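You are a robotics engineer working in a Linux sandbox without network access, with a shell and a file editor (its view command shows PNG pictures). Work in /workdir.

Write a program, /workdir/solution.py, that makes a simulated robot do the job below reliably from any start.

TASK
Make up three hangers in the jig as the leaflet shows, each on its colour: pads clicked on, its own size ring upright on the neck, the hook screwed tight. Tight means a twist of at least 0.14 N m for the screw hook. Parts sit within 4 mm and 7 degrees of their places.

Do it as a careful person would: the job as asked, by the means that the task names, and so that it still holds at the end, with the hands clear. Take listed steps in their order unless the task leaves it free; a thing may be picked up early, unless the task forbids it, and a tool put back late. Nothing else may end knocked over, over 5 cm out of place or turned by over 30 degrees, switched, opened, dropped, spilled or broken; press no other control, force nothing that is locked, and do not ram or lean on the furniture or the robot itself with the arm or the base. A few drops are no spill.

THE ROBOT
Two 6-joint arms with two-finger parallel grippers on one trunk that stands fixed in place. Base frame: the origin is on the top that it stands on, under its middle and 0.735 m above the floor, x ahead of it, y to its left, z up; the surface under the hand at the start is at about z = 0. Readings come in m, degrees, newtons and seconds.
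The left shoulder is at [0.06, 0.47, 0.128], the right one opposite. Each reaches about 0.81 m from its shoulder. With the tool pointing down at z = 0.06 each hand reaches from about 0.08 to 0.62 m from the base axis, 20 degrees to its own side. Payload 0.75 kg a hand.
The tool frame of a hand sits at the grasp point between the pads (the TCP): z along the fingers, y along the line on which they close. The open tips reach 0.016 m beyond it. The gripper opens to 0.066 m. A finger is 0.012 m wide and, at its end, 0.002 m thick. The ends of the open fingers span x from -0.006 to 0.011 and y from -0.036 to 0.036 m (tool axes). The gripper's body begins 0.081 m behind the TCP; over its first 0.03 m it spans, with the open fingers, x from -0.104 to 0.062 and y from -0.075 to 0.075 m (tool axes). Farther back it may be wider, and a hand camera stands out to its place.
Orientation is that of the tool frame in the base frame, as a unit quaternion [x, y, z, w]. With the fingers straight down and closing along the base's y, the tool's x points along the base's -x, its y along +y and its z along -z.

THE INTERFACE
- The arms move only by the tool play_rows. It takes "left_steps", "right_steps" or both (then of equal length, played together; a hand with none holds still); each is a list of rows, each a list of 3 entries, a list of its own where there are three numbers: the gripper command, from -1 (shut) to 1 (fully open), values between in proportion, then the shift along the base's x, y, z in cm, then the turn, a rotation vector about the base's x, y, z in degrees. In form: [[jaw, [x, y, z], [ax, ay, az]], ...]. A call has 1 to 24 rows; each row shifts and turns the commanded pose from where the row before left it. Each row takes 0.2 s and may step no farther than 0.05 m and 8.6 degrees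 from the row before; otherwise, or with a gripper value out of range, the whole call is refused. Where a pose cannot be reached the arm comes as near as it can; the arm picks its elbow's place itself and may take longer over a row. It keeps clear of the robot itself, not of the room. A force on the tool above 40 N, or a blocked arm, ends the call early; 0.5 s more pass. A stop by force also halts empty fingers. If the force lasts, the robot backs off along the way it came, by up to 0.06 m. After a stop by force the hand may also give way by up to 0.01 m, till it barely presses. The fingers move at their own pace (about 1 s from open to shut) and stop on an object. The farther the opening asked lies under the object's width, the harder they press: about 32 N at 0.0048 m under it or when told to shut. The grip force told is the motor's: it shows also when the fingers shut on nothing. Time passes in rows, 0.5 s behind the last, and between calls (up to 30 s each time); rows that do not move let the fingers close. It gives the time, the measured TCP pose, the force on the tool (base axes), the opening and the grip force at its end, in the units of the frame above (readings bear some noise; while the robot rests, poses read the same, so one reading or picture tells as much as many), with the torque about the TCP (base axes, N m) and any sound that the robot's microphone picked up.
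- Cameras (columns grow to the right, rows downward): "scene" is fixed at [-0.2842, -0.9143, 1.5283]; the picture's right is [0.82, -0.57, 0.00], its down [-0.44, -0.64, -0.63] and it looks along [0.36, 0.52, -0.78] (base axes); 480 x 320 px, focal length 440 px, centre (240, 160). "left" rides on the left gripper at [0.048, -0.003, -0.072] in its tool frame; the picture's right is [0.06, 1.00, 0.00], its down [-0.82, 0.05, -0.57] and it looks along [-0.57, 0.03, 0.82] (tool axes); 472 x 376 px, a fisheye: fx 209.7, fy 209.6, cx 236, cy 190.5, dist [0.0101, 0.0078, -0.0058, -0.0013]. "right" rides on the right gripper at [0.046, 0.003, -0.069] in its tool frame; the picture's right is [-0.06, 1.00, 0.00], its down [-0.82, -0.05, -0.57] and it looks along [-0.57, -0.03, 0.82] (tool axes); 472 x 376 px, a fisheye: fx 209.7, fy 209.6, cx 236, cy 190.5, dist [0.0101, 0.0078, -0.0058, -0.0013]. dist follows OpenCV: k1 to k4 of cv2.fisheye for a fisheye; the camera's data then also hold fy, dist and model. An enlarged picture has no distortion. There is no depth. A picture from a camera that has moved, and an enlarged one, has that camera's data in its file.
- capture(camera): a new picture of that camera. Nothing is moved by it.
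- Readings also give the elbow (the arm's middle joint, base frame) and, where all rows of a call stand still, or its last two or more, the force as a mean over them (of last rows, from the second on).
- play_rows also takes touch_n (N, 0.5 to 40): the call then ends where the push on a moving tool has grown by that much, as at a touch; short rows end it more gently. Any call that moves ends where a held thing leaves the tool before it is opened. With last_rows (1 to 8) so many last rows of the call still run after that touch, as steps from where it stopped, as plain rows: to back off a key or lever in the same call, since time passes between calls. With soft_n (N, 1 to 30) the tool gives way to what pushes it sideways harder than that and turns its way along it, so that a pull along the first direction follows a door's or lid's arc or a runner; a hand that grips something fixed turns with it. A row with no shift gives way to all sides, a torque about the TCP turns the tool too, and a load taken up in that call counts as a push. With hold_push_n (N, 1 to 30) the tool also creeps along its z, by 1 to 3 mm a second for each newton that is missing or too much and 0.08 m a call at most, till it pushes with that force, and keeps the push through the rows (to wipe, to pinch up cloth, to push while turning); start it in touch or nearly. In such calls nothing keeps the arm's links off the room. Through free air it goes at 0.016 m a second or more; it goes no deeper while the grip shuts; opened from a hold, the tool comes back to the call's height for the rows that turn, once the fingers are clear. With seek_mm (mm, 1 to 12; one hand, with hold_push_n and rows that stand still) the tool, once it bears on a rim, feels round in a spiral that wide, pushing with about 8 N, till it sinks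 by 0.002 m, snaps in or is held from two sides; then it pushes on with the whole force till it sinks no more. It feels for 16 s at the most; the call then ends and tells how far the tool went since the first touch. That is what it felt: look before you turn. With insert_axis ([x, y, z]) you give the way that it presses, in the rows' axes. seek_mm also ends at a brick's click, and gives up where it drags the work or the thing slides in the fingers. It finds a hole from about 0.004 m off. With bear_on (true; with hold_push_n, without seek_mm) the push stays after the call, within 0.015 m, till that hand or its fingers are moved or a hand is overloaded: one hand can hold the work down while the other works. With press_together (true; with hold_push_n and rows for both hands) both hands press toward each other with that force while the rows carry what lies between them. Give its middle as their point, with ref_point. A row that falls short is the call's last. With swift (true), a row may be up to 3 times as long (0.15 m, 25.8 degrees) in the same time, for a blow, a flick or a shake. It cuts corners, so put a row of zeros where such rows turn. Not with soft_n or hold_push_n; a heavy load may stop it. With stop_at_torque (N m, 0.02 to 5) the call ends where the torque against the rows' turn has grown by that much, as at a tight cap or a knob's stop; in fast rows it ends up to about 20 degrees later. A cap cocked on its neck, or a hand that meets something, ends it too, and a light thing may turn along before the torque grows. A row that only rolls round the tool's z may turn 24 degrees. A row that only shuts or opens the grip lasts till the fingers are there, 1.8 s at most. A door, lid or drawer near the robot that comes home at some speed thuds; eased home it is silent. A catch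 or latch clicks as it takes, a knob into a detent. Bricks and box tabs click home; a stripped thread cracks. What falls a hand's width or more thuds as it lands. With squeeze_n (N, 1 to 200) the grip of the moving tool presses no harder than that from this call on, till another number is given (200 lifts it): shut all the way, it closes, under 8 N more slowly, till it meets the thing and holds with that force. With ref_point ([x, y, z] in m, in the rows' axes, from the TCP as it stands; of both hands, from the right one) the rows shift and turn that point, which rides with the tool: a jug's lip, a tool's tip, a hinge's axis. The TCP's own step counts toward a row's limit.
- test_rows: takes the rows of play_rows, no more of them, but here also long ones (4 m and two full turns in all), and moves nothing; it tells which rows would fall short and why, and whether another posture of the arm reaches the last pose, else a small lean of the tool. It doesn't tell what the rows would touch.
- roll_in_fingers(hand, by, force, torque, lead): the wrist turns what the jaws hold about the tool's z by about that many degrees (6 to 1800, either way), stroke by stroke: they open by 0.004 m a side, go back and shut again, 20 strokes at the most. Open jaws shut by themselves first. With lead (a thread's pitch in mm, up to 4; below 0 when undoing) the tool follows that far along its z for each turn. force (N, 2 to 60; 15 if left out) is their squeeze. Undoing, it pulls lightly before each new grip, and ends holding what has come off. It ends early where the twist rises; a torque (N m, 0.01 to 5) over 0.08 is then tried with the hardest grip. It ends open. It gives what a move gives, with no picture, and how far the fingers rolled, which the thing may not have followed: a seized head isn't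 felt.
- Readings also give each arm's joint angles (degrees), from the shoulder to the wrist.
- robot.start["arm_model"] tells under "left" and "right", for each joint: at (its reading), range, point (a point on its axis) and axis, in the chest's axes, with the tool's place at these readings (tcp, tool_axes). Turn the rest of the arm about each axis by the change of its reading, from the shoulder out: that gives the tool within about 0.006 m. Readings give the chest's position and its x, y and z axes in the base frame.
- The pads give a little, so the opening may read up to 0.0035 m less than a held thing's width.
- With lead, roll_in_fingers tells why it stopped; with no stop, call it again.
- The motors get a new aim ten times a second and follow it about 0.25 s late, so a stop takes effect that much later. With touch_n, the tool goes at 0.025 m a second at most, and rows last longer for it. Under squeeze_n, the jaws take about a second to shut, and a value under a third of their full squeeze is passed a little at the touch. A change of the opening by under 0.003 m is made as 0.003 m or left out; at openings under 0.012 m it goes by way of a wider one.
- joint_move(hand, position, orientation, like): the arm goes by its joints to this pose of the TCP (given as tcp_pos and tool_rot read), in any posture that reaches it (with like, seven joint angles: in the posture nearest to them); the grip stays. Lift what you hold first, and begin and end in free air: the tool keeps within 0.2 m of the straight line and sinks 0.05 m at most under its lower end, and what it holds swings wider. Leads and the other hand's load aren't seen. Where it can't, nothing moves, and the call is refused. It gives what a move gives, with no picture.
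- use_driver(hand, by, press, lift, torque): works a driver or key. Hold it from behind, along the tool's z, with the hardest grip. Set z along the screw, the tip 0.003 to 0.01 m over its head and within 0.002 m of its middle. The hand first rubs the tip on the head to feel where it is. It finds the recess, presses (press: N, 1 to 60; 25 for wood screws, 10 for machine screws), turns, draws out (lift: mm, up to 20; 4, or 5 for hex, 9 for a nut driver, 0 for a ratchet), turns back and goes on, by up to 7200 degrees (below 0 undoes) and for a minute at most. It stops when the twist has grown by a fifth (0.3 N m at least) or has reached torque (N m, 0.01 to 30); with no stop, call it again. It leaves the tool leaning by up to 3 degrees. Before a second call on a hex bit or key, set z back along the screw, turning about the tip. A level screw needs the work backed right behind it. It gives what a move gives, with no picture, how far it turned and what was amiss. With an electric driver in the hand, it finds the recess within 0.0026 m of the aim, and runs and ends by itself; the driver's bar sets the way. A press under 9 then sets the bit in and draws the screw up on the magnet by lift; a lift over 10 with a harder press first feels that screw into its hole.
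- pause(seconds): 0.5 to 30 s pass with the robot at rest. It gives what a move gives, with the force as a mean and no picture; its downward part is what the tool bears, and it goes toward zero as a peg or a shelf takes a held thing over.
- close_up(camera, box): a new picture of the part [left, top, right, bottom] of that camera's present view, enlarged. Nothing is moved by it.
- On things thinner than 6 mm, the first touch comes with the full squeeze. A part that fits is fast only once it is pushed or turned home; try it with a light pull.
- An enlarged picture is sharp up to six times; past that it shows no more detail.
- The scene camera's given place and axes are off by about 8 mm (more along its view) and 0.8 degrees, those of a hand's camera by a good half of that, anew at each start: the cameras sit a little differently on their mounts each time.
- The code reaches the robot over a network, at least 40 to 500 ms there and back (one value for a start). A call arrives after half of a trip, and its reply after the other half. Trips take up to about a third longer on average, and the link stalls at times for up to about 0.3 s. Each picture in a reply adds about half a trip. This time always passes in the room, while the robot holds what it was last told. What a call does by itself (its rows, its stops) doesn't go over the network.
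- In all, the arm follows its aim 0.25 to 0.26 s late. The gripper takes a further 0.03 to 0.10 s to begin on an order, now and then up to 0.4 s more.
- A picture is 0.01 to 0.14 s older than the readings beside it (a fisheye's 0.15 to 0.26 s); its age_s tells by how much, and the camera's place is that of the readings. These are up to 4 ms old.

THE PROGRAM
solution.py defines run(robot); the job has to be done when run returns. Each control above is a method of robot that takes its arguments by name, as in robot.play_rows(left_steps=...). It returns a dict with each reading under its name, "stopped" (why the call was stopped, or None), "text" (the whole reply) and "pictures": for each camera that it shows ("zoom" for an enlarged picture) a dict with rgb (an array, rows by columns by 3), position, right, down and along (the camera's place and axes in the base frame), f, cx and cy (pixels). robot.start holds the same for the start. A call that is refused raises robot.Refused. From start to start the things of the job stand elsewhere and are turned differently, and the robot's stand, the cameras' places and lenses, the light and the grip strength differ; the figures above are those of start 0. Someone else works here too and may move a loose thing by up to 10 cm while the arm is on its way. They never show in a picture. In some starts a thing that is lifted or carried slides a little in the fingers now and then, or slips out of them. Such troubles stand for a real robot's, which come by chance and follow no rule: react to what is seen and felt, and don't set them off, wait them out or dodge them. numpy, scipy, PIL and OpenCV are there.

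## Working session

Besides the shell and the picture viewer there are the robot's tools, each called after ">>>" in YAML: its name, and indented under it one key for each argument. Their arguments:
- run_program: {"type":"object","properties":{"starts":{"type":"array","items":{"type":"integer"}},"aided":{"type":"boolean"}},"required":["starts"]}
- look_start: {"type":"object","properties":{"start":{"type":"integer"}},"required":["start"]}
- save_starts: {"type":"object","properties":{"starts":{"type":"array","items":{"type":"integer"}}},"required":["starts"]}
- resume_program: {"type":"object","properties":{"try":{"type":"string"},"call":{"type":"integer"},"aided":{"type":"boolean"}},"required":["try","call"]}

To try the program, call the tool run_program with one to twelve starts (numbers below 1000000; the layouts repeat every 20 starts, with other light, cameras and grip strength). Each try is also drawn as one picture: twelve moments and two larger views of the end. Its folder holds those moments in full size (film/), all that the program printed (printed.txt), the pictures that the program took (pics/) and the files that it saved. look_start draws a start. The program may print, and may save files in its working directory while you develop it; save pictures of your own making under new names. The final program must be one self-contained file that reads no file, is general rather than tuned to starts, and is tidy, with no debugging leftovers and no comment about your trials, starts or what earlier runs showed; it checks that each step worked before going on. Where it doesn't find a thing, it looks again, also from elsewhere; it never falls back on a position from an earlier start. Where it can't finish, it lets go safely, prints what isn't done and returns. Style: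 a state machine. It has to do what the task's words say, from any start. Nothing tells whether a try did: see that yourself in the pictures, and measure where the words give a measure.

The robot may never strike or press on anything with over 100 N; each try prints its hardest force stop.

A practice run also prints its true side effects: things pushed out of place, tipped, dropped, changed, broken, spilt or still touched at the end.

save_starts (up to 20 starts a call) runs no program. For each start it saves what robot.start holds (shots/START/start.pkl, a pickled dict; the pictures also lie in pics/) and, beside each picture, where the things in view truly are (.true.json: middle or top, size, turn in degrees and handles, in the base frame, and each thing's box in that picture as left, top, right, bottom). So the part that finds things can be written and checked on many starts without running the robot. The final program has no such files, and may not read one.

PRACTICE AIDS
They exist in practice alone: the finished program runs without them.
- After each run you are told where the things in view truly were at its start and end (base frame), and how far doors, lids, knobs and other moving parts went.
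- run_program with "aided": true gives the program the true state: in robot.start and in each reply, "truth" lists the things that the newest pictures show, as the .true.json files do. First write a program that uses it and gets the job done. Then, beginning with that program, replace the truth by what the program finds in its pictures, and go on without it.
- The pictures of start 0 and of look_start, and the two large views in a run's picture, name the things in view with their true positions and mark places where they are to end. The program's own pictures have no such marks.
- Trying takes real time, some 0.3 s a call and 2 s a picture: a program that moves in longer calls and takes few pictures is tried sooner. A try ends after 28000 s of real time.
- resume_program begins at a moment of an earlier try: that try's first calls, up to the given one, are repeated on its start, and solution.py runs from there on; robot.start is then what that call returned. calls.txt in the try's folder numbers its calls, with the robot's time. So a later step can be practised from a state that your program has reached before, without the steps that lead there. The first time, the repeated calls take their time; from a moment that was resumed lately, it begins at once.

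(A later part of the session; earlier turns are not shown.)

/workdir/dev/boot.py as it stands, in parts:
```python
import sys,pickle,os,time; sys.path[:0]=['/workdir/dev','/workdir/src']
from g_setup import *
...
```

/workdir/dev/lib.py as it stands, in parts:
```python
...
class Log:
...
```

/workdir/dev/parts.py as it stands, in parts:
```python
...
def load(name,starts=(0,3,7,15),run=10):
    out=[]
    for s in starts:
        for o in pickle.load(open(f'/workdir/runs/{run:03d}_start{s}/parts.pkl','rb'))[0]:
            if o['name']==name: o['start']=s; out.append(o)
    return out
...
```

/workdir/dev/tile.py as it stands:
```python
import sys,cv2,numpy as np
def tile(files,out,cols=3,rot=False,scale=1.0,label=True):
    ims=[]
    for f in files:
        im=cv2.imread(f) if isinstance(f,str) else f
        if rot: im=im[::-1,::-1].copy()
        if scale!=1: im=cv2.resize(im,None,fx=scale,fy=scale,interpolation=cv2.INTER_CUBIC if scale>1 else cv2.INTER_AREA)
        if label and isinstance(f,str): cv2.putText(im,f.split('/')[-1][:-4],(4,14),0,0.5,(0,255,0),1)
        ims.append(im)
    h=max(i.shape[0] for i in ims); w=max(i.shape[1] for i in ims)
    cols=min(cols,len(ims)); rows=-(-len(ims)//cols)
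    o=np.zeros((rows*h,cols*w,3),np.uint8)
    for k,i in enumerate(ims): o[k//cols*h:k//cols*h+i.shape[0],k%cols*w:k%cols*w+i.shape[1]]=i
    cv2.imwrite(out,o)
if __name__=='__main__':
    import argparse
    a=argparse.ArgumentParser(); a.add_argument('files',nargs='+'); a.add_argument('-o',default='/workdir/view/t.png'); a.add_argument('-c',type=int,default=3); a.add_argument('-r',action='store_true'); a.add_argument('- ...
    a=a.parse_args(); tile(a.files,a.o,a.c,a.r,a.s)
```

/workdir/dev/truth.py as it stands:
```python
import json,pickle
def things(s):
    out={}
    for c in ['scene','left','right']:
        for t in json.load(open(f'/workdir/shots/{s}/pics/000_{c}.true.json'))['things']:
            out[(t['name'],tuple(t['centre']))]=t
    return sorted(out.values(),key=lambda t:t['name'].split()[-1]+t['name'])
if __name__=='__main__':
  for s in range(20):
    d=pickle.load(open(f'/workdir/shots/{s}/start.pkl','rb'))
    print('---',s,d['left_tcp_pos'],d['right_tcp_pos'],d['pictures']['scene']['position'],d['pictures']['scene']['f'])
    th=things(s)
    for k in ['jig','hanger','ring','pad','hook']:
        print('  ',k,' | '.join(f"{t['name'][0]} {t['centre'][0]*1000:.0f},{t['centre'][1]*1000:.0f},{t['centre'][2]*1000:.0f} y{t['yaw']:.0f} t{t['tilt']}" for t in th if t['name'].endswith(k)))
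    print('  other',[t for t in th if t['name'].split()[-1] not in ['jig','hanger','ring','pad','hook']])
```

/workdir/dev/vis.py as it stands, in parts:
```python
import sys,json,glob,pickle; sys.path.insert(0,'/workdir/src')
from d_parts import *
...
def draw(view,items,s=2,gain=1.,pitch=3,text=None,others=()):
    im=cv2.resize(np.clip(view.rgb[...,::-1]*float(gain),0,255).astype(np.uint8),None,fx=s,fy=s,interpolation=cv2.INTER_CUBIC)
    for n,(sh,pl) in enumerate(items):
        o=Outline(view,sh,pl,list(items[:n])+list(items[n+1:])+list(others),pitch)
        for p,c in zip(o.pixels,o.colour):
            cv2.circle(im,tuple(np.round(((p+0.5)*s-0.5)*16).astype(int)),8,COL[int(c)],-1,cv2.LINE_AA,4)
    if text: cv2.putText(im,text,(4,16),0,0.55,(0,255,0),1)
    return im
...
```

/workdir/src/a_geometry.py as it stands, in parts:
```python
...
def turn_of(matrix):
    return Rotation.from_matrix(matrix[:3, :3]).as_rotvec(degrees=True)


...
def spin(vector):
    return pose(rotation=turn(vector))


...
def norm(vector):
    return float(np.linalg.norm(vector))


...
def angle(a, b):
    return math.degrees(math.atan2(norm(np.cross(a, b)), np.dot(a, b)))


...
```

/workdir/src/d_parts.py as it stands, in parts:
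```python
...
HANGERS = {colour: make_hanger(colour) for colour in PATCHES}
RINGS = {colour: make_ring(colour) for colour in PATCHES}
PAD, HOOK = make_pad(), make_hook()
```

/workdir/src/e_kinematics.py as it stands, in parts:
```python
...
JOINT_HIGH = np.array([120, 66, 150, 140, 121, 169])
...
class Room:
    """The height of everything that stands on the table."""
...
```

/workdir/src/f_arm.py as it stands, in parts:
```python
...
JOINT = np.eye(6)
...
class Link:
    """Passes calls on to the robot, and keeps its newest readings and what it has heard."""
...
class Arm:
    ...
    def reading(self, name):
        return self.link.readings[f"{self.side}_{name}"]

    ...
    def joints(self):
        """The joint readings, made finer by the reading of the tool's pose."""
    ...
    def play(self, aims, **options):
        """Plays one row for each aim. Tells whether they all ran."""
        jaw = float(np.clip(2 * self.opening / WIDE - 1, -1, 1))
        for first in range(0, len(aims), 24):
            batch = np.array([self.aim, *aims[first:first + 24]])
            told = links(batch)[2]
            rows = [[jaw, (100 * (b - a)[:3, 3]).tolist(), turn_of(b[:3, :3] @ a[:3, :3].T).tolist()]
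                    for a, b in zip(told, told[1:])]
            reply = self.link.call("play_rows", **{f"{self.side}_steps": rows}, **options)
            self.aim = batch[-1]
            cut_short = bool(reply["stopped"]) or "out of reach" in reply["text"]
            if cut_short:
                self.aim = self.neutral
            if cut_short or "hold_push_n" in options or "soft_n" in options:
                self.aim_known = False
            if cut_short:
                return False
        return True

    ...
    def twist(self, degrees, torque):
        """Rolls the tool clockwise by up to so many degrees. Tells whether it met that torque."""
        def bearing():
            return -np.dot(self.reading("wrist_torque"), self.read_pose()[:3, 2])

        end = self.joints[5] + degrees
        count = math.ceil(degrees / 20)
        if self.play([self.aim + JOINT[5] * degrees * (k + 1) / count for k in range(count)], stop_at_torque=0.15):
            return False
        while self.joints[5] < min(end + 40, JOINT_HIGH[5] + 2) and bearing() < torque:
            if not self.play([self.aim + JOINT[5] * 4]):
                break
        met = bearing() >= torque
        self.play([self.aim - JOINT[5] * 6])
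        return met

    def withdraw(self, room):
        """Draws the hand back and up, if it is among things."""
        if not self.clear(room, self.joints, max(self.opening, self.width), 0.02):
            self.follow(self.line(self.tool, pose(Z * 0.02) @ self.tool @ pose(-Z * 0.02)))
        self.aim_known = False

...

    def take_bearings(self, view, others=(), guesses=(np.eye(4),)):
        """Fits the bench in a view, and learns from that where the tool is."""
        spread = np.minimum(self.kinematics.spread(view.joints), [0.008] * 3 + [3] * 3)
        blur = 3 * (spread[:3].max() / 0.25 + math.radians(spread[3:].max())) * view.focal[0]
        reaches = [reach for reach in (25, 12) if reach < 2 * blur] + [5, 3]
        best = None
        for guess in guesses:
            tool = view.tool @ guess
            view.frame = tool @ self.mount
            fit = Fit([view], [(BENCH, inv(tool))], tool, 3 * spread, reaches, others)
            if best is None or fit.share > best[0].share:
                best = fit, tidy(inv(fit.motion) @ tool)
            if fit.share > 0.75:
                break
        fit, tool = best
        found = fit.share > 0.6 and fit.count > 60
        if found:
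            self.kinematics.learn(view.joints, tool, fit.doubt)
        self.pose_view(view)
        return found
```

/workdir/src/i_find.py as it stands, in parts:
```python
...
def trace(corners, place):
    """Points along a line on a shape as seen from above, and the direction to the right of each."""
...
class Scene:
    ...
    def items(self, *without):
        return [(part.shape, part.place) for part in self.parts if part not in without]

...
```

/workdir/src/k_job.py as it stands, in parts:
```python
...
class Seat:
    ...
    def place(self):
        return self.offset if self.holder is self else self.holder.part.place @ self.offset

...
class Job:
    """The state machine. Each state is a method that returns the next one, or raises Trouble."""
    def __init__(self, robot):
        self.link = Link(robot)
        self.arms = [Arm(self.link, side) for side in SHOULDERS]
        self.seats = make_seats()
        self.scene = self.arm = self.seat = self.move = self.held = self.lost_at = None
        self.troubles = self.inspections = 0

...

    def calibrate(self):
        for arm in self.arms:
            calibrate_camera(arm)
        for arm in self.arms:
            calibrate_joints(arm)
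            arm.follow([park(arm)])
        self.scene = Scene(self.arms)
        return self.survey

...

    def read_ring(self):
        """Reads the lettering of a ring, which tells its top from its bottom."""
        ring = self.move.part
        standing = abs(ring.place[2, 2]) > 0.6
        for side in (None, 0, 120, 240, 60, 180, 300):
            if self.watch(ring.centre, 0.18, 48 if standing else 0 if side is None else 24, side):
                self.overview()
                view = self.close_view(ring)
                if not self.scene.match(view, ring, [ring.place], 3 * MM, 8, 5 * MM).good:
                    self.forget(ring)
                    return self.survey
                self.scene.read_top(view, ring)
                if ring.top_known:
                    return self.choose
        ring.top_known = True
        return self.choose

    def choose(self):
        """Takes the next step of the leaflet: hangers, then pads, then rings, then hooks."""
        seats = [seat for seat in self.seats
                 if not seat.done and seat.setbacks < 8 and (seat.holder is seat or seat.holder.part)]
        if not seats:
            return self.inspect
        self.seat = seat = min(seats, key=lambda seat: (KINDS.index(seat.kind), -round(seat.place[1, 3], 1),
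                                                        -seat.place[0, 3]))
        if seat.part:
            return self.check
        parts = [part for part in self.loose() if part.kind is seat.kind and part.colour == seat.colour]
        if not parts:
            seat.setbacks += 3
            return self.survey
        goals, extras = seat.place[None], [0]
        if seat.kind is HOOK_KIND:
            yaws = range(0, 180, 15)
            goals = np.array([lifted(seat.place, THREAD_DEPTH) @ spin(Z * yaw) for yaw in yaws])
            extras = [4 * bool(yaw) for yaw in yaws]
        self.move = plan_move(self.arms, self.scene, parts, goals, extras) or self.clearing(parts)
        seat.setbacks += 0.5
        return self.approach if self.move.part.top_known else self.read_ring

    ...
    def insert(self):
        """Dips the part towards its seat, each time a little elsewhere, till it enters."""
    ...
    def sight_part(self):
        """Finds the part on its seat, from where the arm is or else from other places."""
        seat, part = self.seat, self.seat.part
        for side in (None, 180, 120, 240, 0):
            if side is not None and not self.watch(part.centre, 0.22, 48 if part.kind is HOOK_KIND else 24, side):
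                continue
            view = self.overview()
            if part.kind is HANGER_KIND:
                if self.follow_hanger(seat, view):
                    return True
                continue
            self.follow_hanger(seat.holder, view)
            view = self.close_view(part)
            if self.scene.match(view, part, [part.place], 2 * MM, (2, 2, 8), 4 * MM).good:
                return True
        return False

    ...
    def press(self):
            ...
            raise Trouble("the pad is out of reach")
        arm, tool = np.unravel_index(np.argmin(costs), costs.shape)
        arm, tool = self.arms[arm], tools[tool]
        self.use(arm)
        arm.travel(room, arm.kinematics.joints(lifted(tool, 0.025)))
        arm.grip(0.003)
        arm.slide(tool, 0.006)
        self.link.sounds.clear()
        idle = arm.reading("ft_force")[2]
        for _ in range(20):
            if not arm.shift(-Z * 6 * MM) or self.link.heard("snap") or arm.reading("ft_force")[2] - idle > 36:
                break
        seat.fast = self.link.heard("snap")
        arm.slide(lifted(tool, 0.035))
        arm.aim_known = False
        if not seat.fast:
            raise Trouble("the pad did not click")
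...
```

```bash
cd /workdir/src; python3 - <<'E'
s=open('f_arm.py').read()
a=s.index("        end = self.joints[5] + degrees"); b=s.index("    def withdraw")
s=s[:a]+'''        end, slowly = self.joints[5] + degrees, False
        for _ in range(40):
            left = (JOINT_HIGH[5] + 4 if slowly else end) - self.joints[5]
            if left < 4 or bearing() >= torque:
                break
            if slowly:
                self.play([self.aim + JOINT[5] * 4])
            else:
                rolls = np.linspace(0, left, math.ceil(left / 20) + 1)[1:, None]
                self.play(list(self.aim + JOINT[5] * rolls), stop_at_torque=0.15)
                slowly = "torque" in (self.link.readings["stopped"] or "")
        met = bearing() >= torque
        if slowly:
            self.play([self.aim - JOINT[5] * 6])
        return met

'''+s[b:]
open('f_arm.py','w').write(s)
s=open('k_job.py').read()
s=s.replace('''            if self.scene.match(view, part, [part.place], 2 * MM, (2, 2, 8), 4 * MM).good:
''','''            places = [part.place @ spin(Z * yaw) for yaw in range(0, 360, 20 if part.kind is HOOK_KIND else 360)]
            if self.scene.match(view, part, places, 2 * MM, (2, 2, 8), 5 * MM).good:
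''')
open('k_job.py','w').write(s)
E
cd ../dev; cat > harness.py <<'E'
"""Runs the job with a trace, overlays and checkpoints."""
import sys,pickle,os,time,functools,copyreg; sys.path[:0]=['/workdir/dev']
import shutil,glob
if os.path.basename(os.getcwd())[:3].isdigit() and not os.path.exists('src'): shutil.copytree('/workdir/src','src',ignore=shutil.ignore_patterns('__pycache__'))
sys.path.insert(0,'/workdir/src')
import k_job,i_find,f_arm,j_plan,h_kinds
from k_job import *
from lib import Log
from vis import draw
np.set_printoptions(suppress=True,linewidth=200,precision=1)
SHAPES=[BENCH,SURROUNDINGS,STAND,*FINGERS.values(),*HANGERS.values(),*RINGS.values(),PAD,HOOK,*KINDS]
class P(pickle.Pickler):
    def persistent_id(s,o):
        if isinstance(o,(Shape,Kind)):
            for n,x in enumerate(SHAPES):
                if x is o: return n
        if isinstance(o,Log): return -1
class U(pickle.Unpickler):
    def persistent_load(s,n): return SHAPES[n] if n>=0 else None
Room.__getstate__=lambda s:dict(heights=s.heights.astype(np.float32),widened={})
import gzip
def dump(job,name):
    with gzip.open(name,'wb',1) as f: P(f).dump(job)
def undump(name): return U(gzip.open(name)).load()
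TR=[None]; JOB=[None]; N=[0]
def tr(*a):
    if TR[0]: print(*a,file=TR[0],flush=True)
def fmt(T): return '%s %s'%(np.round(T[:3,3]*1e3,1),np.round(turn_of(T)).astype(int))
def snap(view,items,name,text):
    N[0]+=1; os.makedirs('v',exist_ok=True)
    cv2.imwrite(f'v/{N[0]:03d}_{name}.jpg',draw(view,items,1,200/np.percentile(view.rgb,98),pitch=7,text=text)); return N[0]
_match=Scene.match
def match(s,view,part,places,*a):
    t=time.process_time(); f=_match(s,view,part,places,*a)
    n=snap(view,[(part.shape,f.place)],part.kind.name,'%.2f'%f.share)
    d=gap(places[0],f.place)
    tr('    v%d %s %s %.2f/%d at %s tilt %.0f moved %.1f/%.0f'%(n,part.kind.name,'ok' if f.good else 'NO',f.share,f.count,np.round(put(f.place,part.kind.middle)*1e3,1),angle(f.place[:3,2],Z),d[0]*1e3,d[1])); return f
Scene.match=match
_ls=i_find.lettering_sense
def ls(view,ring):
    r=_ls(view,ring); tr('      letters',r); return r
i_find.lettering_sense=ls
_fh=Job.follow_hanger
def fh(s,holder,view):
    r=_fh(s,holder,view); n=snap(view,[(holder.part.shape,holder.part.place)],'follow','')
    tr('    v%d follow'%n,r,np.round(holder.part.place[:3,3]*1e3,1),'lean %.1f'%angle(holder.part.place[:3,2],Z)); return r
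Job.follow_hanger=fh
_tb=Arm.take_bearings
def tb(s,view,*a,**k):
    before=s.tool; r=_tb(s,view,*a,**k)
    if JOB[0] and JOB[0].scene and (not r or gap(before,s.tool)[0]>.0006): tr('    bearings',r,'%.1f'%(gap(before,s.tool)[0]*1e3))
    return r
Arm.take_bearings=tb
_call=Link.call
def call(s,control,**kw):
    r=_call(s,control,**kw)
    if 'time' in r:
        ex=[x[:120] for x in r['text'].splitlines() if x.startswith(('heard','stopped')) or 'out of reach' in x]
        if ex: tr('    !',s.robot.n,*ex)
    return r
Link.call=call
_fg=Job.feel_grip
def fg(s):
    if sys._getframe(1).f_code.co_name=='insert':
        tr('    peck',np.round((put(s.arm.tool,s.held[:3,3])-s.seat.place[:3,3])*1e3,1),s.arm.reading('ft_force'),s.arm.width)
    _fg(s)
Job.feel_grip=fg
_tw=Arm.twist
def tw(s,*a):
    q=s.joints[5]; r=_tw(s,*a); tr('    twist %.0f>%.0f'%(q,s.joints[5]),r,s.width); return r
Arm.twist=tw
_sh=Arm.shift
def sh(s,*a,**k):
    r=_sh(s,*a,**k); tr('    shift',np.round(put(s.tool,TIP)*1e3,1),s.reading('ft_force')); return r
Arm.shift=sh
STATES='calibrate survey read_ring choose approach grasp carry put_down insert check press screw straighten recover unload inspect finish'.split()
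STOP=[lambda job,name:False]
def wrapped(name):
    f=getattr(Job,name)
    @functools.wraps(f)
    def g(s):
        rb=s.link.robot
        if name not in('calibrate','grasp','carry','approach'): dump(s,f'ck/{rb.n:04d}_{name}.gz')
        if STOP[0](s,name): tr('STOP',rb.n); return None
        tr('%d t%.0f %s'%(rb.n,s.link.readings['time'],name)); t=time.process_time()
        try: r=f(s)
        except Trouble as e: tr('  TROUBLE',e); raise
        if name=='choose' and r.__name__ in('approach','read_ring'):
            m=s.move; tr('  >',s.seat.name,m.arm.side,'cost %.1f'%m.cost,'final' if m.final else 'rest %s'%fmt(m.goal),'from',np.round(m.part.centre*1e3),'lean %.0f'%angle((m.part.place@m.grip)[:3,2],-Z),'cpu %.0f'%(time.process_time()-t))
        return r
    setattr(Job,name,g)
for n in STATES: wrapped(n)
def go(robot,ck=None,state=None,stop=None):
    os.makedirs('ck',exist_ok=True); TR[0]=open('trace.txt','w')
    if stop: STOP[0]=stop
    rb=Log(robot)
    if ck:
        run,n=ck; f=sorted(glob.glob(f'/workdir/runs/{run}/ck/{n:04d}_{state or "*"}.gz'),key=os.path.getmtime)[0]
        job=undump(f); job.link.robot=rb; rb.n=n; state=f.split('_',2)[-1][:-3]
    else: job=Job(rb); state='calibrate'
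    JOB[0]=job; job.run(getattr(job,state)); dump(job,'ck/end.gz')
    tr('END t%.0f'%job.link.readings['time'],'calls',rb.n,'cpu %.0f'%time.process_time(),'troubles',job.troubles)
E
cat > /workdir/solution.py <<'E'
import sys; sys.path.insert(0,'/workdir/dev')
from harness import *
def run(robot): go(robot,stop=lambda job,name:name=='approach')
E
python3 -c "import harness"; df -h /workdir | tail -1; du -sh /workdir/runs
```

```text
/dev/vda        252G  3.9G   78G   5% /
2.1G	/workdir/runs
```

>>> run_program:
  starts: [0,9,13,15]

```text
start 0: the program ran to its end; ended at 380 s after 273 calls; force stops 0; side effects: none; picture: runs/031_start0/film.png
truly, at the start (base frame, m): yellow hanger middle [0.37, 0.367, 0.055], turned 0.0 degrees; yellow size ring middle [0.404, -0.148, 0.019], turned -45.0 degrees; red hanger middle [0.417, 0.445, 0.055], turned 3.0 degrees; red size ring middle [0.187, -0.049, 0.013], turned -85.0 degrees; blue hanger middle [0.37, 0.305, 0.055], turned 0.0 degrees; blue size ring middle [0.363, -0.339, 0.014], turned -43.0 degrees; screw hook middle [0.514, -0.002, 0.017], turned 138.0 degrees; shoulder pad middle [0.429, -0.205, 0.022], turned 100.0 degrees; shoulder pad middle [0.547, -0.182, 0.017], turned 72.0 degrees; screw hook middle [0.54, -0.325, 0.007], turned -13.0 degrees; shoulder pad middle [0.308, -0.177, 0.022], turned -169.0 degrees; shoulder pad middle [0.224, -0.117, 0.022], turned -175.0 degrees; screw hook middle [0.469, -0.295, 0.018], turned -110.0 degrees; shoulder pad middle [0.245, -0.299, 0.022], turned 39.0 degrees; shoulder pad middle [0.196, 0.014, 0.019], turned 172.0 degrees; hanger jig middle [0.37, 0.09, 0.027], turned -90.0 degrees
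truly, at the end (base frame, m): yellow hanger middle [0.37, 0.367, 0.055], turned 0.0 degrees; yellow size ring middle [0.404, -0.148, 0.019], turned -45.0 degrees; red hanger middle [0.417, 0.445, 0.055], turned 3.0 degrees; red size ring middle [0.187, -0.049, 0.013], turned -85.0 degrees; blue hanger middle [0.37, 0.305, 0.055], turned 0.0 degrees; blue size ring middle [0.363, -0.339, 0.014], turned -43.0 degrees; screw hook middle [0.514, -0.002, 0.017], turned 138.0 degrees; shoulder pad middle [0.429, -0.205, 0.022], turned 100.0 degrees; shoulder pad middle [0.547, -0.182, 0.017], turned 72.0 degrees; screw hook middle [0.54, -0.325, 0.007], turned -13.0 degrees; shoulder pad middle [0.308, -0.177, 0.022], turned -169.0 degrees; shoulder pad middle [0.224, -0.117, 0.022], turned -175.0 degrees; screw hook middle [0.469, -0.295, 0.018], turned -110.0 degrees; shoulder pad middle [0.245, -0.299, 0.022], turned 39.0 degrees; shoulder pad middle [0.196, 0.014, 0.019], turned 172.0 degrees; yellow rain smock middle [0.401, -0.585, 0.034], its own corners (two of the hem, then the upper outer ends) [[0.368, -0.594, 0.006], [0.352, -0.61, 0.007], [0.397, -0.695, 0.005], [0.321, -0.495, 0.005]], the middle of its top edge [0.539, -0.62, 0.005], 25% lying open
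Not done: yellow hanger
Not done: ring of the yellow hanger
Not done: hook of the yellow hanger
Not done: a pad of the yellow hanger
Not done: a pad of the yellow hanger
Not done: red hanger
Not done: ring of the red hanger
Not done: hook of the red hanger
Not done: a pad of the red hanger
Not done: a pad of the red hanger
Not done: blue hanger
Not done: ring of the blue hanger
Not done: hook of the blue hanger
Not done: a pad of the blue hanger
Not done: a pad of the blue hanger

start 9: the program ran to its end; ended at 208 s after 167 calls; force stops 0; side effects: none; picture: runs/031_start9/film.png
truly, at the start (base frame, m): yellow hanger middle [0.47, 0.4, 0.051], turned 177.0 degrees; yellow size ring middle [0.547, -0.246, 0.013], turned 8.0 degrees; red hanger middle [0.421, 0.513, 0.051], turned 22.0 degrees; red size ring middle [0.218, -0.182, 0.019], turned -38.0 degrees; blue hanger middle [0.37, 0.305, 0.055], turned 0.0 degrees; blue size ring middle [0.427, -0.171, 0.019], turned 149.0 degrees; screw hook middle [0.554, -0.336, 0.011], turned -147.0 degrees; shoulder pad middle [0.293, -0.158, 0.022], turned 145.0 degrees; shoulder pad middle [0.513, -0.173, 0.022], turned -37.0 degrees; screw hook middle [0.523, -0.036, 0.018], turned 86.0 degrees; shoulder pad middle [0.381, -0.274, 0.022], turned -142.0 degrees; shoulder pad middle [0.251, -0.355, 0.011], turned -7.0 degrees; screw hook middle [0.469, -0.333, 0.014], turned 65.0 degrees; shoulder pad middle [0.313, -0.343, 0.017], turned 74.0 degrees; shoulder pad middle [0.314, -0.237, 0.022], turned 25.0 degrees; hanger jig middle [0.37, 0.09, 0.027], turned -90.0 degrees
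truly, at the end (base frame, m): yellow hanger middle [0.47, 0.4, 0.051], turned 177.0 degrees; yellow size ring middle [0.547, -0.246, 0.013], turned 8.0 degrees; red hanger middle [0.421, 0.513, 0.051], turned 22.0 degrees; red size ring middle [0.218, -0.182, 0.019], turned -38.0 degrees; blue hanger middle [0.37, 0.305, 0.055], turned 0.0 degrees; blue size ring middle [0.427, -0.171, 0.019], turned 149.0 degrees; screw hook middle [0.554, -0.336, 0.011], turned -147.0 degrees; shoulder pad middle [0.293, -0.158, 0.022], turned 145.0 degrees; shoulder pad middle [0.513, -0.173, 0.022], turned -37.0 degrees; screw hook middle [0.523, -0.036, 0.018], turned 86.0 degrees; shoulder pad middle [0.381, -0.274, 0.022], turned -142.0 degrees; shoulder pad middle [0.251, -0.355, 0.011], turned -7.0 degrees; screw hook middle [0.469, -0.333, 0.014], turned 65.0 degrees; shoulder pad middle [0.313, -0.343, 0.017], turned 74.0 degrees; shoulder pad middle [0.314, -0.237, 0.022], turned 25.0 degrees; yellow rain smock middle [0.401, -0.585, 0.034], its own corners (two of the hem, then the upper outer ends) [[0.368, -0.594, 0.006], [0.352, -0.61, 0.007], [0.397, -0.695, 0.005], [0.321, -0.495, 0.005]], the middle of its top edge [0.539, -0.62, 0.005], 25% lying open
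Not done: yellow hanger
Not done: ring of the yellow hanger
Not done: hook of the yellow hanger
Not done: a pad of the yellow hanger
Not done: a pad of the yellow hanger
Not done: red hanger
Not done: ring of the red hanger
Not done: hook of the red hanger
Not done: a pad of the red hanger
Not done: a pad of the red hanger
Not done: blue hanger
Not done: ring of the blue hanger
Not done: hook of the blue hanger
Not done: a pad of the blue hanger
Not done: a pad of the blue hanger

start 13: the program ran to its end; ended at 325 s after 271 calls; force stops 0; side effects: none; picture: runs/031_start13/film.png
truly, at the start (base frame, m): yellow hanger middle [0.37, 0.367, 0.055], turned 0.0 degrees; yellow size ring middle [0.215, -0.044, 0.019], turned 52.0 degrees; red hanger middle [0.459, 0.429, 0.053], turned -173.0 degrees; red size ring middle [0.354, -0.151, 0.019], turned -19.0 degrees; blue hanger middle [0.37, 0.305, 0.055], turned 0.0 degrees; blue size ring middle [0.216, 0.017, 0.019], turned -60.0 degrees; screw hook middle [0.443, -0.145, 0.018], turned -169.0 degrees; shoulder pad middle [0.222, 0.097, 0.022], turned 76.0 degrees; shoulder pad middle [0.247, -0.099, 0.022], turned 170.0 degrees; screw hook middle [0.244, -0.34, 0.011], turned 102.0 degrees; shoulder pad middle [0.495, -0.343, 0.018], turned 137.0 degrees; shoulder pad middle [0.193, -0.207, 0.017], turned -107.0 degrees; screw hook middle [0.541, -0.269, 0.012], turned -32.0 degrees; shoulder pad middle [0.296, -0.179, 0.022], turned 88.0 degrees; shoulder pad middle [0.318, -0.313, 0.022], turned 22.0 degrees; hanger jig middle [0.37, 0.09, 0.027], turned -90.0 degrees
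truly, at the end (base frame, m): yellow hanger middle [0.37, 0.367, 0.055], turned 0.0 degrees; yellow size ring middle [0.215, -0.044, 0.019], turned 52.0 degrees; red hanger middle [0.459, 0.429, 0.053], turned -173.0 degrees; red size ring middle [0.354, -0.151, 0.019], turned -19.0 degrees; blue hanger middle [0.37, 0.305, 0.055], turned 0.0 degrees; blue size ring middle [0.216, 0.017, 0.019], turned -60.0 degrees; screw hook middle [0.443, -0.145, 0.018], turned -169.0 degrees; shoulder pad middle [0.222, 0.097, 0.022], turned 76.0 degrees; shoulder pad middle [0.247, -0.099, 0.022], turned 170.0 degrees; screw hook middle [0.244, -0.34, 0.011], turned 102.0 degrees; shoulder pad middle [0.193, -0.207, 0.017], turned -107.0 degrees; screw hook middle [0.541, -0.269, 0.012], turned -32.0 degrees; shoulder pad middle [0.296, -0.179, 0.022], turned 88.0 degrees; shoulder pad middle [0.318, -0.313, 0.022], turned 22.0 degrees; yellow rain smock middle [0.401, -0.585, 0.034], its own corners (two of the hem, then the upper outer ends) [[0.368, -0.594, 0.006], [0.352, -0.61, 0.007], [0.397, -0.695, 0.005], [0.321, -0.495, 0.005]], the middle of its top edge [0.539, -0.62, 0.005], 25% lying open; smock tub middle [0.4, -0.6, 0.035], turned -90.0 degrees
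Not done: yellow hanger
Not done: ring of the yellow hanger
Not done: hook of the yellow hanger
Not done: a pad of the yellow hanger
Not done: a pad of the yellow hanger
Not done: red hanger
Not done: ring of the red hanger
Not done: hook of the red hanger
Not done: a pad of the red hanger
Not done: a pad of the red hanger
Not done: blue hanger
Not done: ring of the blue hanger
Not done: hook of the blue hanger
Not done: a pad of the blue hanger
Not done: a pad of the blue hanger

start 15: the program ran to its end; ended at 119 s after 99 calls; force stops 0; side effects: none; picture: runs/031_start15/film.png
truly, at the start (base frame, m): yellow hanger middle [0.37, 0.267, 0.055], turned 0.0 degrees; yellow size ring middle [0.544, -0.257, 0.014], turned -134.0 degrees; red hanger middle [0.37, 0.329, 0.055], turned 0.0 degrees; red size ring middle [0.511, -0.064, 0.019], turned -35.0 degrees; blue hanger middle [0.316, 0.175, 0.055], turned -6.0 degrees; blue size ring middle [0.355, -0.457, 0.008], turned -109.0 degrees; screw hook middle [0.254, -0.324, 0.018], turned -75.0 degrees; shoulder pad middle [0.255, -0.22, 0.022], turned -90.0 degrees; shoulder pad middle [0.211, -0.104, 0.022], turned 104.0 degrees; screw hook middle [0.485, -0.293, 0.056], turned -55.0 degrees; shoulder pad middle [0.195, -0.282, 0.017], turned -123.0 degrees; shoulder pad middle [0.45, -0.374, 0.022], turned 89.0 degrees; screw hook middle [0.322, -0.21, 0.018], turned 146.0 degrees; shoulder pad middle [0.25, -0.417, 0.022], turned 76.0 degrees; shoulder pad middle [0.365, -0.366, 0.022], turned -15.0 degrees; hanger jig middle [0.37, -0.01, 0.027], turned -90.0 degrees
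truly, at the end (base frame, m): yellow hanger middle [0.37, 0.267, 0.055], turned 0.0 degrees; yellow size ring middle [0.544, -0.257, 0.014], turned -134.0 degrees; red hanger middle [0.37, 0.329, 0.055], turned 0.0 degrees; red size ring middle [0.511, -0.064, 0.019], turned -35.0 degrees; blue hanger middle [0.316, 0.175, 0.055], turned -6.0 degrees; blue size ring middle [0.355, -0.457, 0.008], turned -109.0 degrees; screw hook middle [0.254, -0.324, 0.018], turned -75.0 degrees; shoulder pad middle [0.255, -0.22, 0.022], turned -90.0 degrees; shoulder pad middle [0.211, -0.104, 0.022], turned 104.0 degrees; screw hook middle [0.485, -0.293, 0.056], turned -55.0 degrees; shoulder pad middle [0.195, -0.282, 0.017], turned -123.0 degrees; shoulder pad middle [0.45, -0.374, 0.022], turned 89.0 degrees; screw hook middle [0.322, -0.21, 0.018], turned 146.0 degrees; shoulder pad middle [0.25, -0.417, 0.022], turned 76.0 degrees; shoulder pad middle [0.365, -0.366, 0.022], turned -15.0 degrees; yellow rain smock middle [0.401, -0.685, 0.034], its own corners (two of the hem, then the upper outer ends) [[0.368, -0.694, 0.006], [0.352, -0.71, 0.007], [0.397, -0.795, 0.005], [0.321, -0.595, 0.005]], the middle of its top edge [0.539, -0.72, 0.005], 25% lying open
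Not done: yellow hanger
Not done: ring of the yellow hanger
Not done: hook of the yellow hanger
Not done: a pad of the yellow hanger
Not done: a pad of the yellow hanger
Not done: red hanger
Not done: ring of the red hanger
Not done: hook of the red hanger
Not done: a pad of the red hanger
Not done: a pad of the red hanger
Not done: blue hanger
Not done: ring of the blue hanger
Not done: hook of the blue hanger
Not done: a pad of the blue hanger
Not done: a pad of the blue hanger
```

```bash
cd /workdir/dev; cat > ev.py <<'E'
"""summary of the survey: per kind, the shares of true and false matches"""
import sys,re,glob,numpy as np
from truth import things
for d in sorted(glob.glob(f'/workdir/runs/{int(sys.argv[1]):03d}_*')):
    st=int(d.split('start')[1]); th=things(st%20); jig=[t for t in th if 'jig' in t['name']][0]
    out={}
    for l in open(d+'/trace.txt'):
        if 'choose' in l: break
        m=re.match(r'\s+v(\d+) (\w+) (ok|NO) ([\d.]+)/(\d+) at \[(.*?)\] tilt (\d+)',l)
        if m:
            c=np.array(m[6].split(),float); k=m[2]
            t=min([t for t in th if t['name'].endswith(k)],key=lambda t:np.linalg.norm((np.array(t['centre'])-[*jig['centre'][:2],0])[:2]*1e3-c[:2]))
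            e=np.linalg.norm((np.array(t['centre'])-[*jig['centre'][:2],0])[:2]*1e3-c[:2])
            out.setdefault(k,[]).append(('' if m[3]=='ok' else '-')+m[4][2:]+('' if m[3]=='ok' and e<3 and abs(t['tilt']-int(m[7]))<8 else '(v%s e%.0f t%s/%.0f)'%(m[1],e,m[7],t['tilt']) if e<20 or m[3]=='ok' else 'x'))
        if 'letters' in l: out['ring'][-1]+='L'+l.split()[-1]
    print(st)
    for k,v in out.items(): print('  ',k,' '.join(v))
E
python3 ev.py 31; grep -v '^    v' /workdir/runs/031_start0/trace.txt | head -30
```

```text
0
   hanger 92 91 83
   pad -32x -13x -10x -33x -35x -23x 55(v10 e280 t60/24) -23x -37x 48(v13 e248 t95/24) 68 78 48(v18 e128 t10/0) -32x -38x 85
   ring 97L0 93L-1 83L0
   hook 41(v20 e7 t97/97) -25(v21 e18 t85/97) 48(v25 e6 t96/96) -25(v26 e17 t98/96) -18x -29(v28 e6 t98/96) -13x -33(v30 e6 t95/96) -11(v31 e10 t88/97) -40(v32 e7 t95/96) -27(v33 e6 t94/96) -13(v34 e11 t100/96) -12(v35 e18 t86/96)
13
   hanger 94 88 94
   pad -09x -14x -34x -13x -33x 62(v8 e179 t84/0) -34x -29x -29x -17x 52(v13 e229 t60/0) 70(v16 e2 t169/0) -28x -32x 73(v19 e2 t10/0) 46(v20 e172 t10/0) -34x 79(v30 e1 t14/0)
   ring 99L1 90L0 99L1
   hook -39(v21 e7 t95/96) -39(v22 e6 t85/87) -18x -09x -39(v26 e7 t95/96) -19x 43(v28 e6 t86/87) -09x -06(v31 e7 t99/96) -20(v32 e7 t87/88) -24(v33 e7 t88/88) 50(v34 e7 t97/96) -12(v37 e7 t86/96) -22(v38 e17 t89/87) -31(v39 e7 t89/88) -13x -12x -32(v42 e7 t88/88) -14x
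15
   hanger 93 91 95
   pad -37x -27x -27x -31x 71(v8 e310 t80/0) 81 62(v11 e4 t69/0) 56(v16 e253 t175/0) 55(v17 e273 t100/0) 86
   hook -10x 44(v12 e7 t97/96) -15x -19x 46 53(v21 e7 t96/96)
   ring 92L0 97L1 90L1
9
   hanger 91 85 95
   pad -30x -33x 62(v6 e397 t84/0) 55(v7 e312 t59/0) -36x 70 46(v12 e238 t72/0) 95(v14 e1 t8/0) -44x -45x 69
   ring -52(v9 e7 t95/0) 94L1 99L1 92L0
   hook 42(v16 e7 t95/96) -33(v20 e7 t102/102) 42(v21 e7 t88/87) -13x -35(v23 e7 t102/102) 42(v24 e7 t102/102)
0 t0 calibrate
64 t94 survey
      letters 0
      letters -1
      letters 0
    bearings False 0.0
273 t379 choose
  > blue hanger left cost 0.6 final from [ -0. 215.  44.] lean 10 cpu 0
STOP 273
END t379 calls 273 cpu 49 troubles 0
```

```bash
cd /workdir; cat > dev/vs.sh <<'E'
#!/bin/bash
# vs.sh RUN_START cols scale n n n...
d=$(ls -d /workdir/runs/$1); c=$2; s=$3; shift 3; f=""
for n in "$@"; do f="$f $(ls $d/v/$(printf %03d $n)_*)"; done
python3 /workdir/dev/tile.py $f -c $c -s $s
E
chmod +x dev/vs.sh; dev/vs.sh 031_start13 6 0.6 $(seq 4 33)
```

```text
(no output)
```

View /workdir/view/t.png

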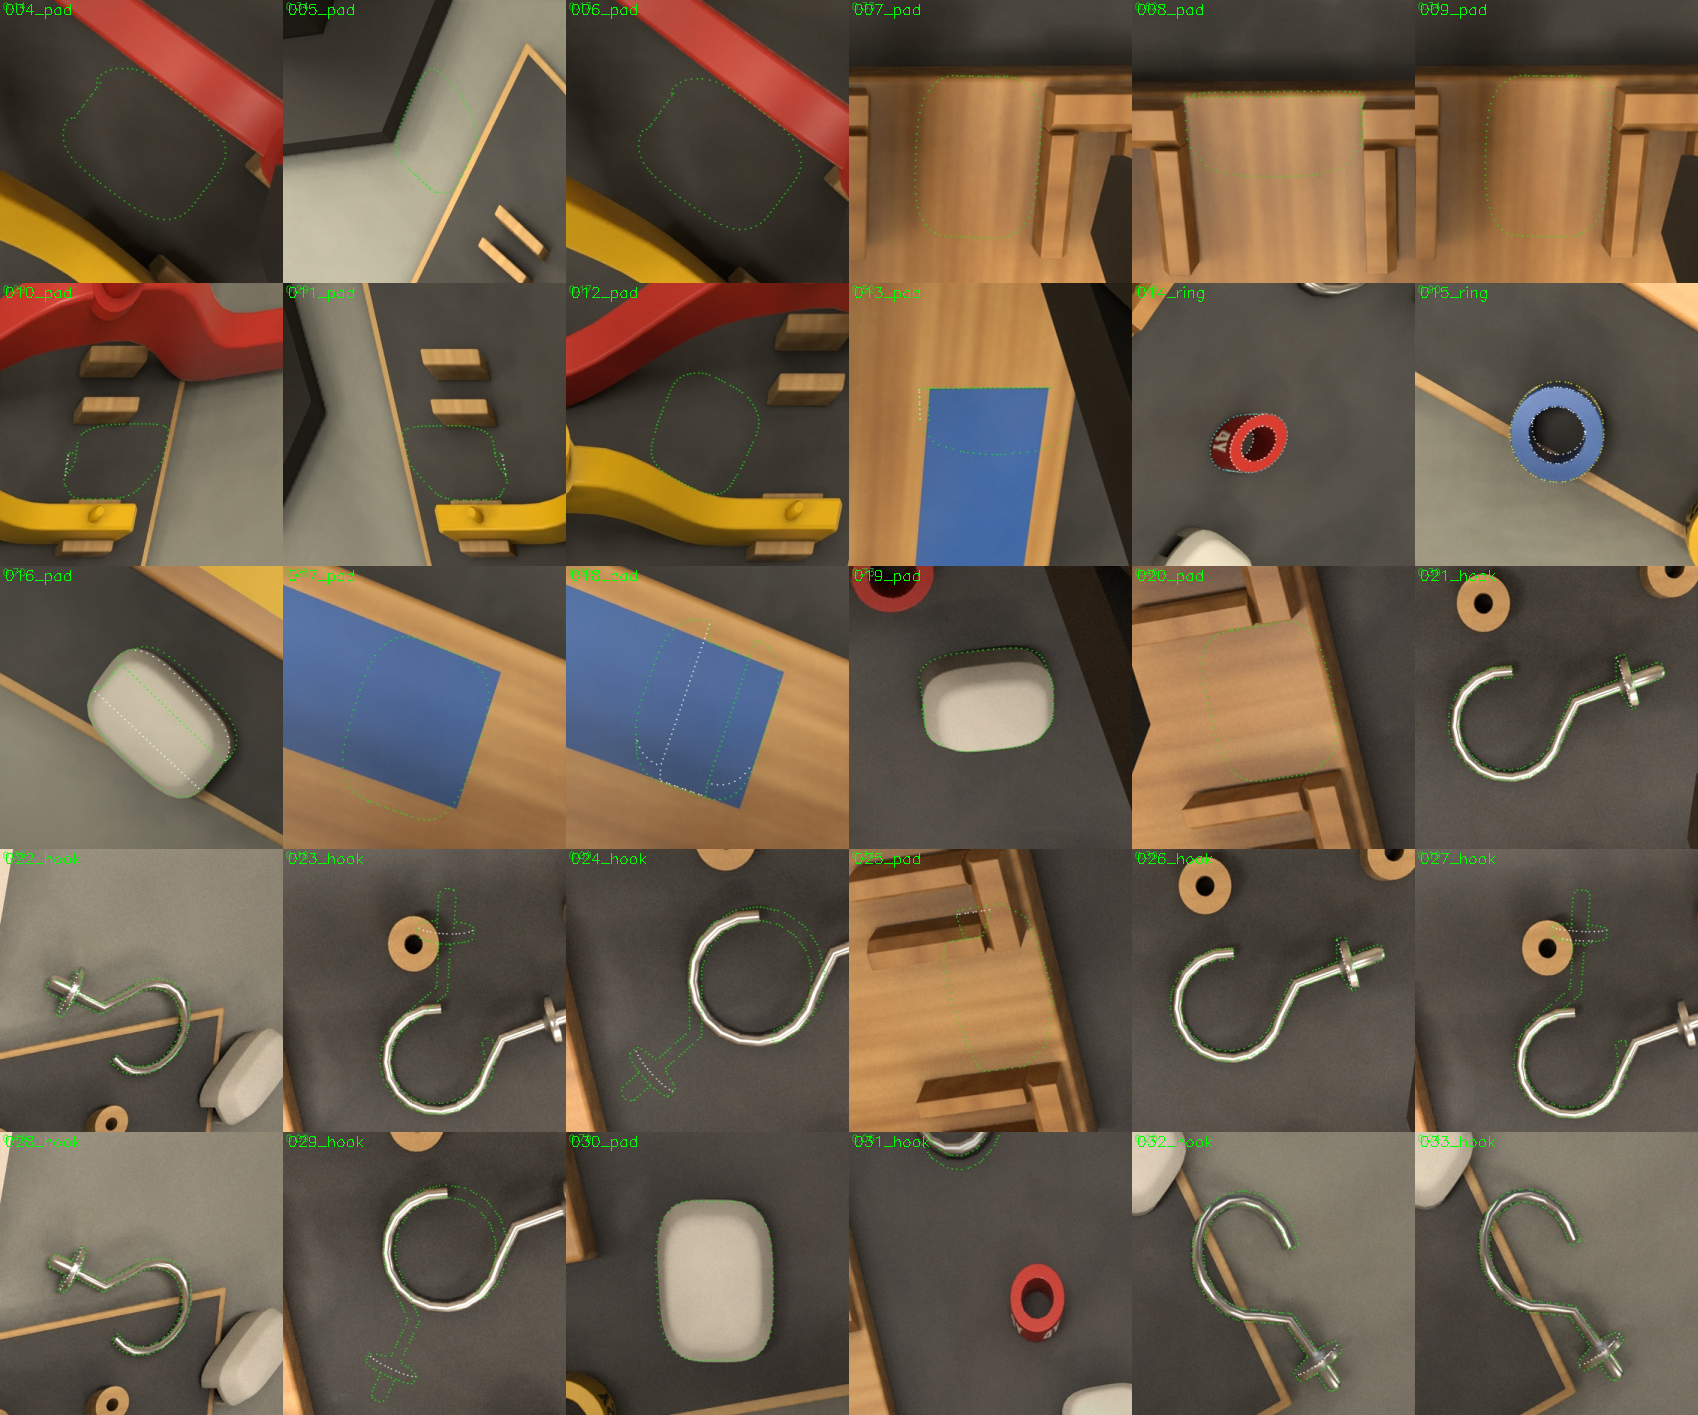

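```bash
cd /workdir; cat > dev/t27.py <<'E'
from harness import *
from lib import readlog
from tile import tile
ims=[]
for st,ks in ((13,None),(0,None),(9,None)):
    pass
import re
for st,ns in ((13,(21,22,32)),(0,(20,25,28)),(9,(16,20,21))):
    for n in ns:
        im=cv2.imread(glob.glob(f'/workdir/runs/031_start{st}/v/{n:03d}_*')[0]); ims.append(im)
tile(ims,'/workdir/view/t.png',3,False,1.2)
E
cd dev; python3 t27.py
```

```text
(no output)
```

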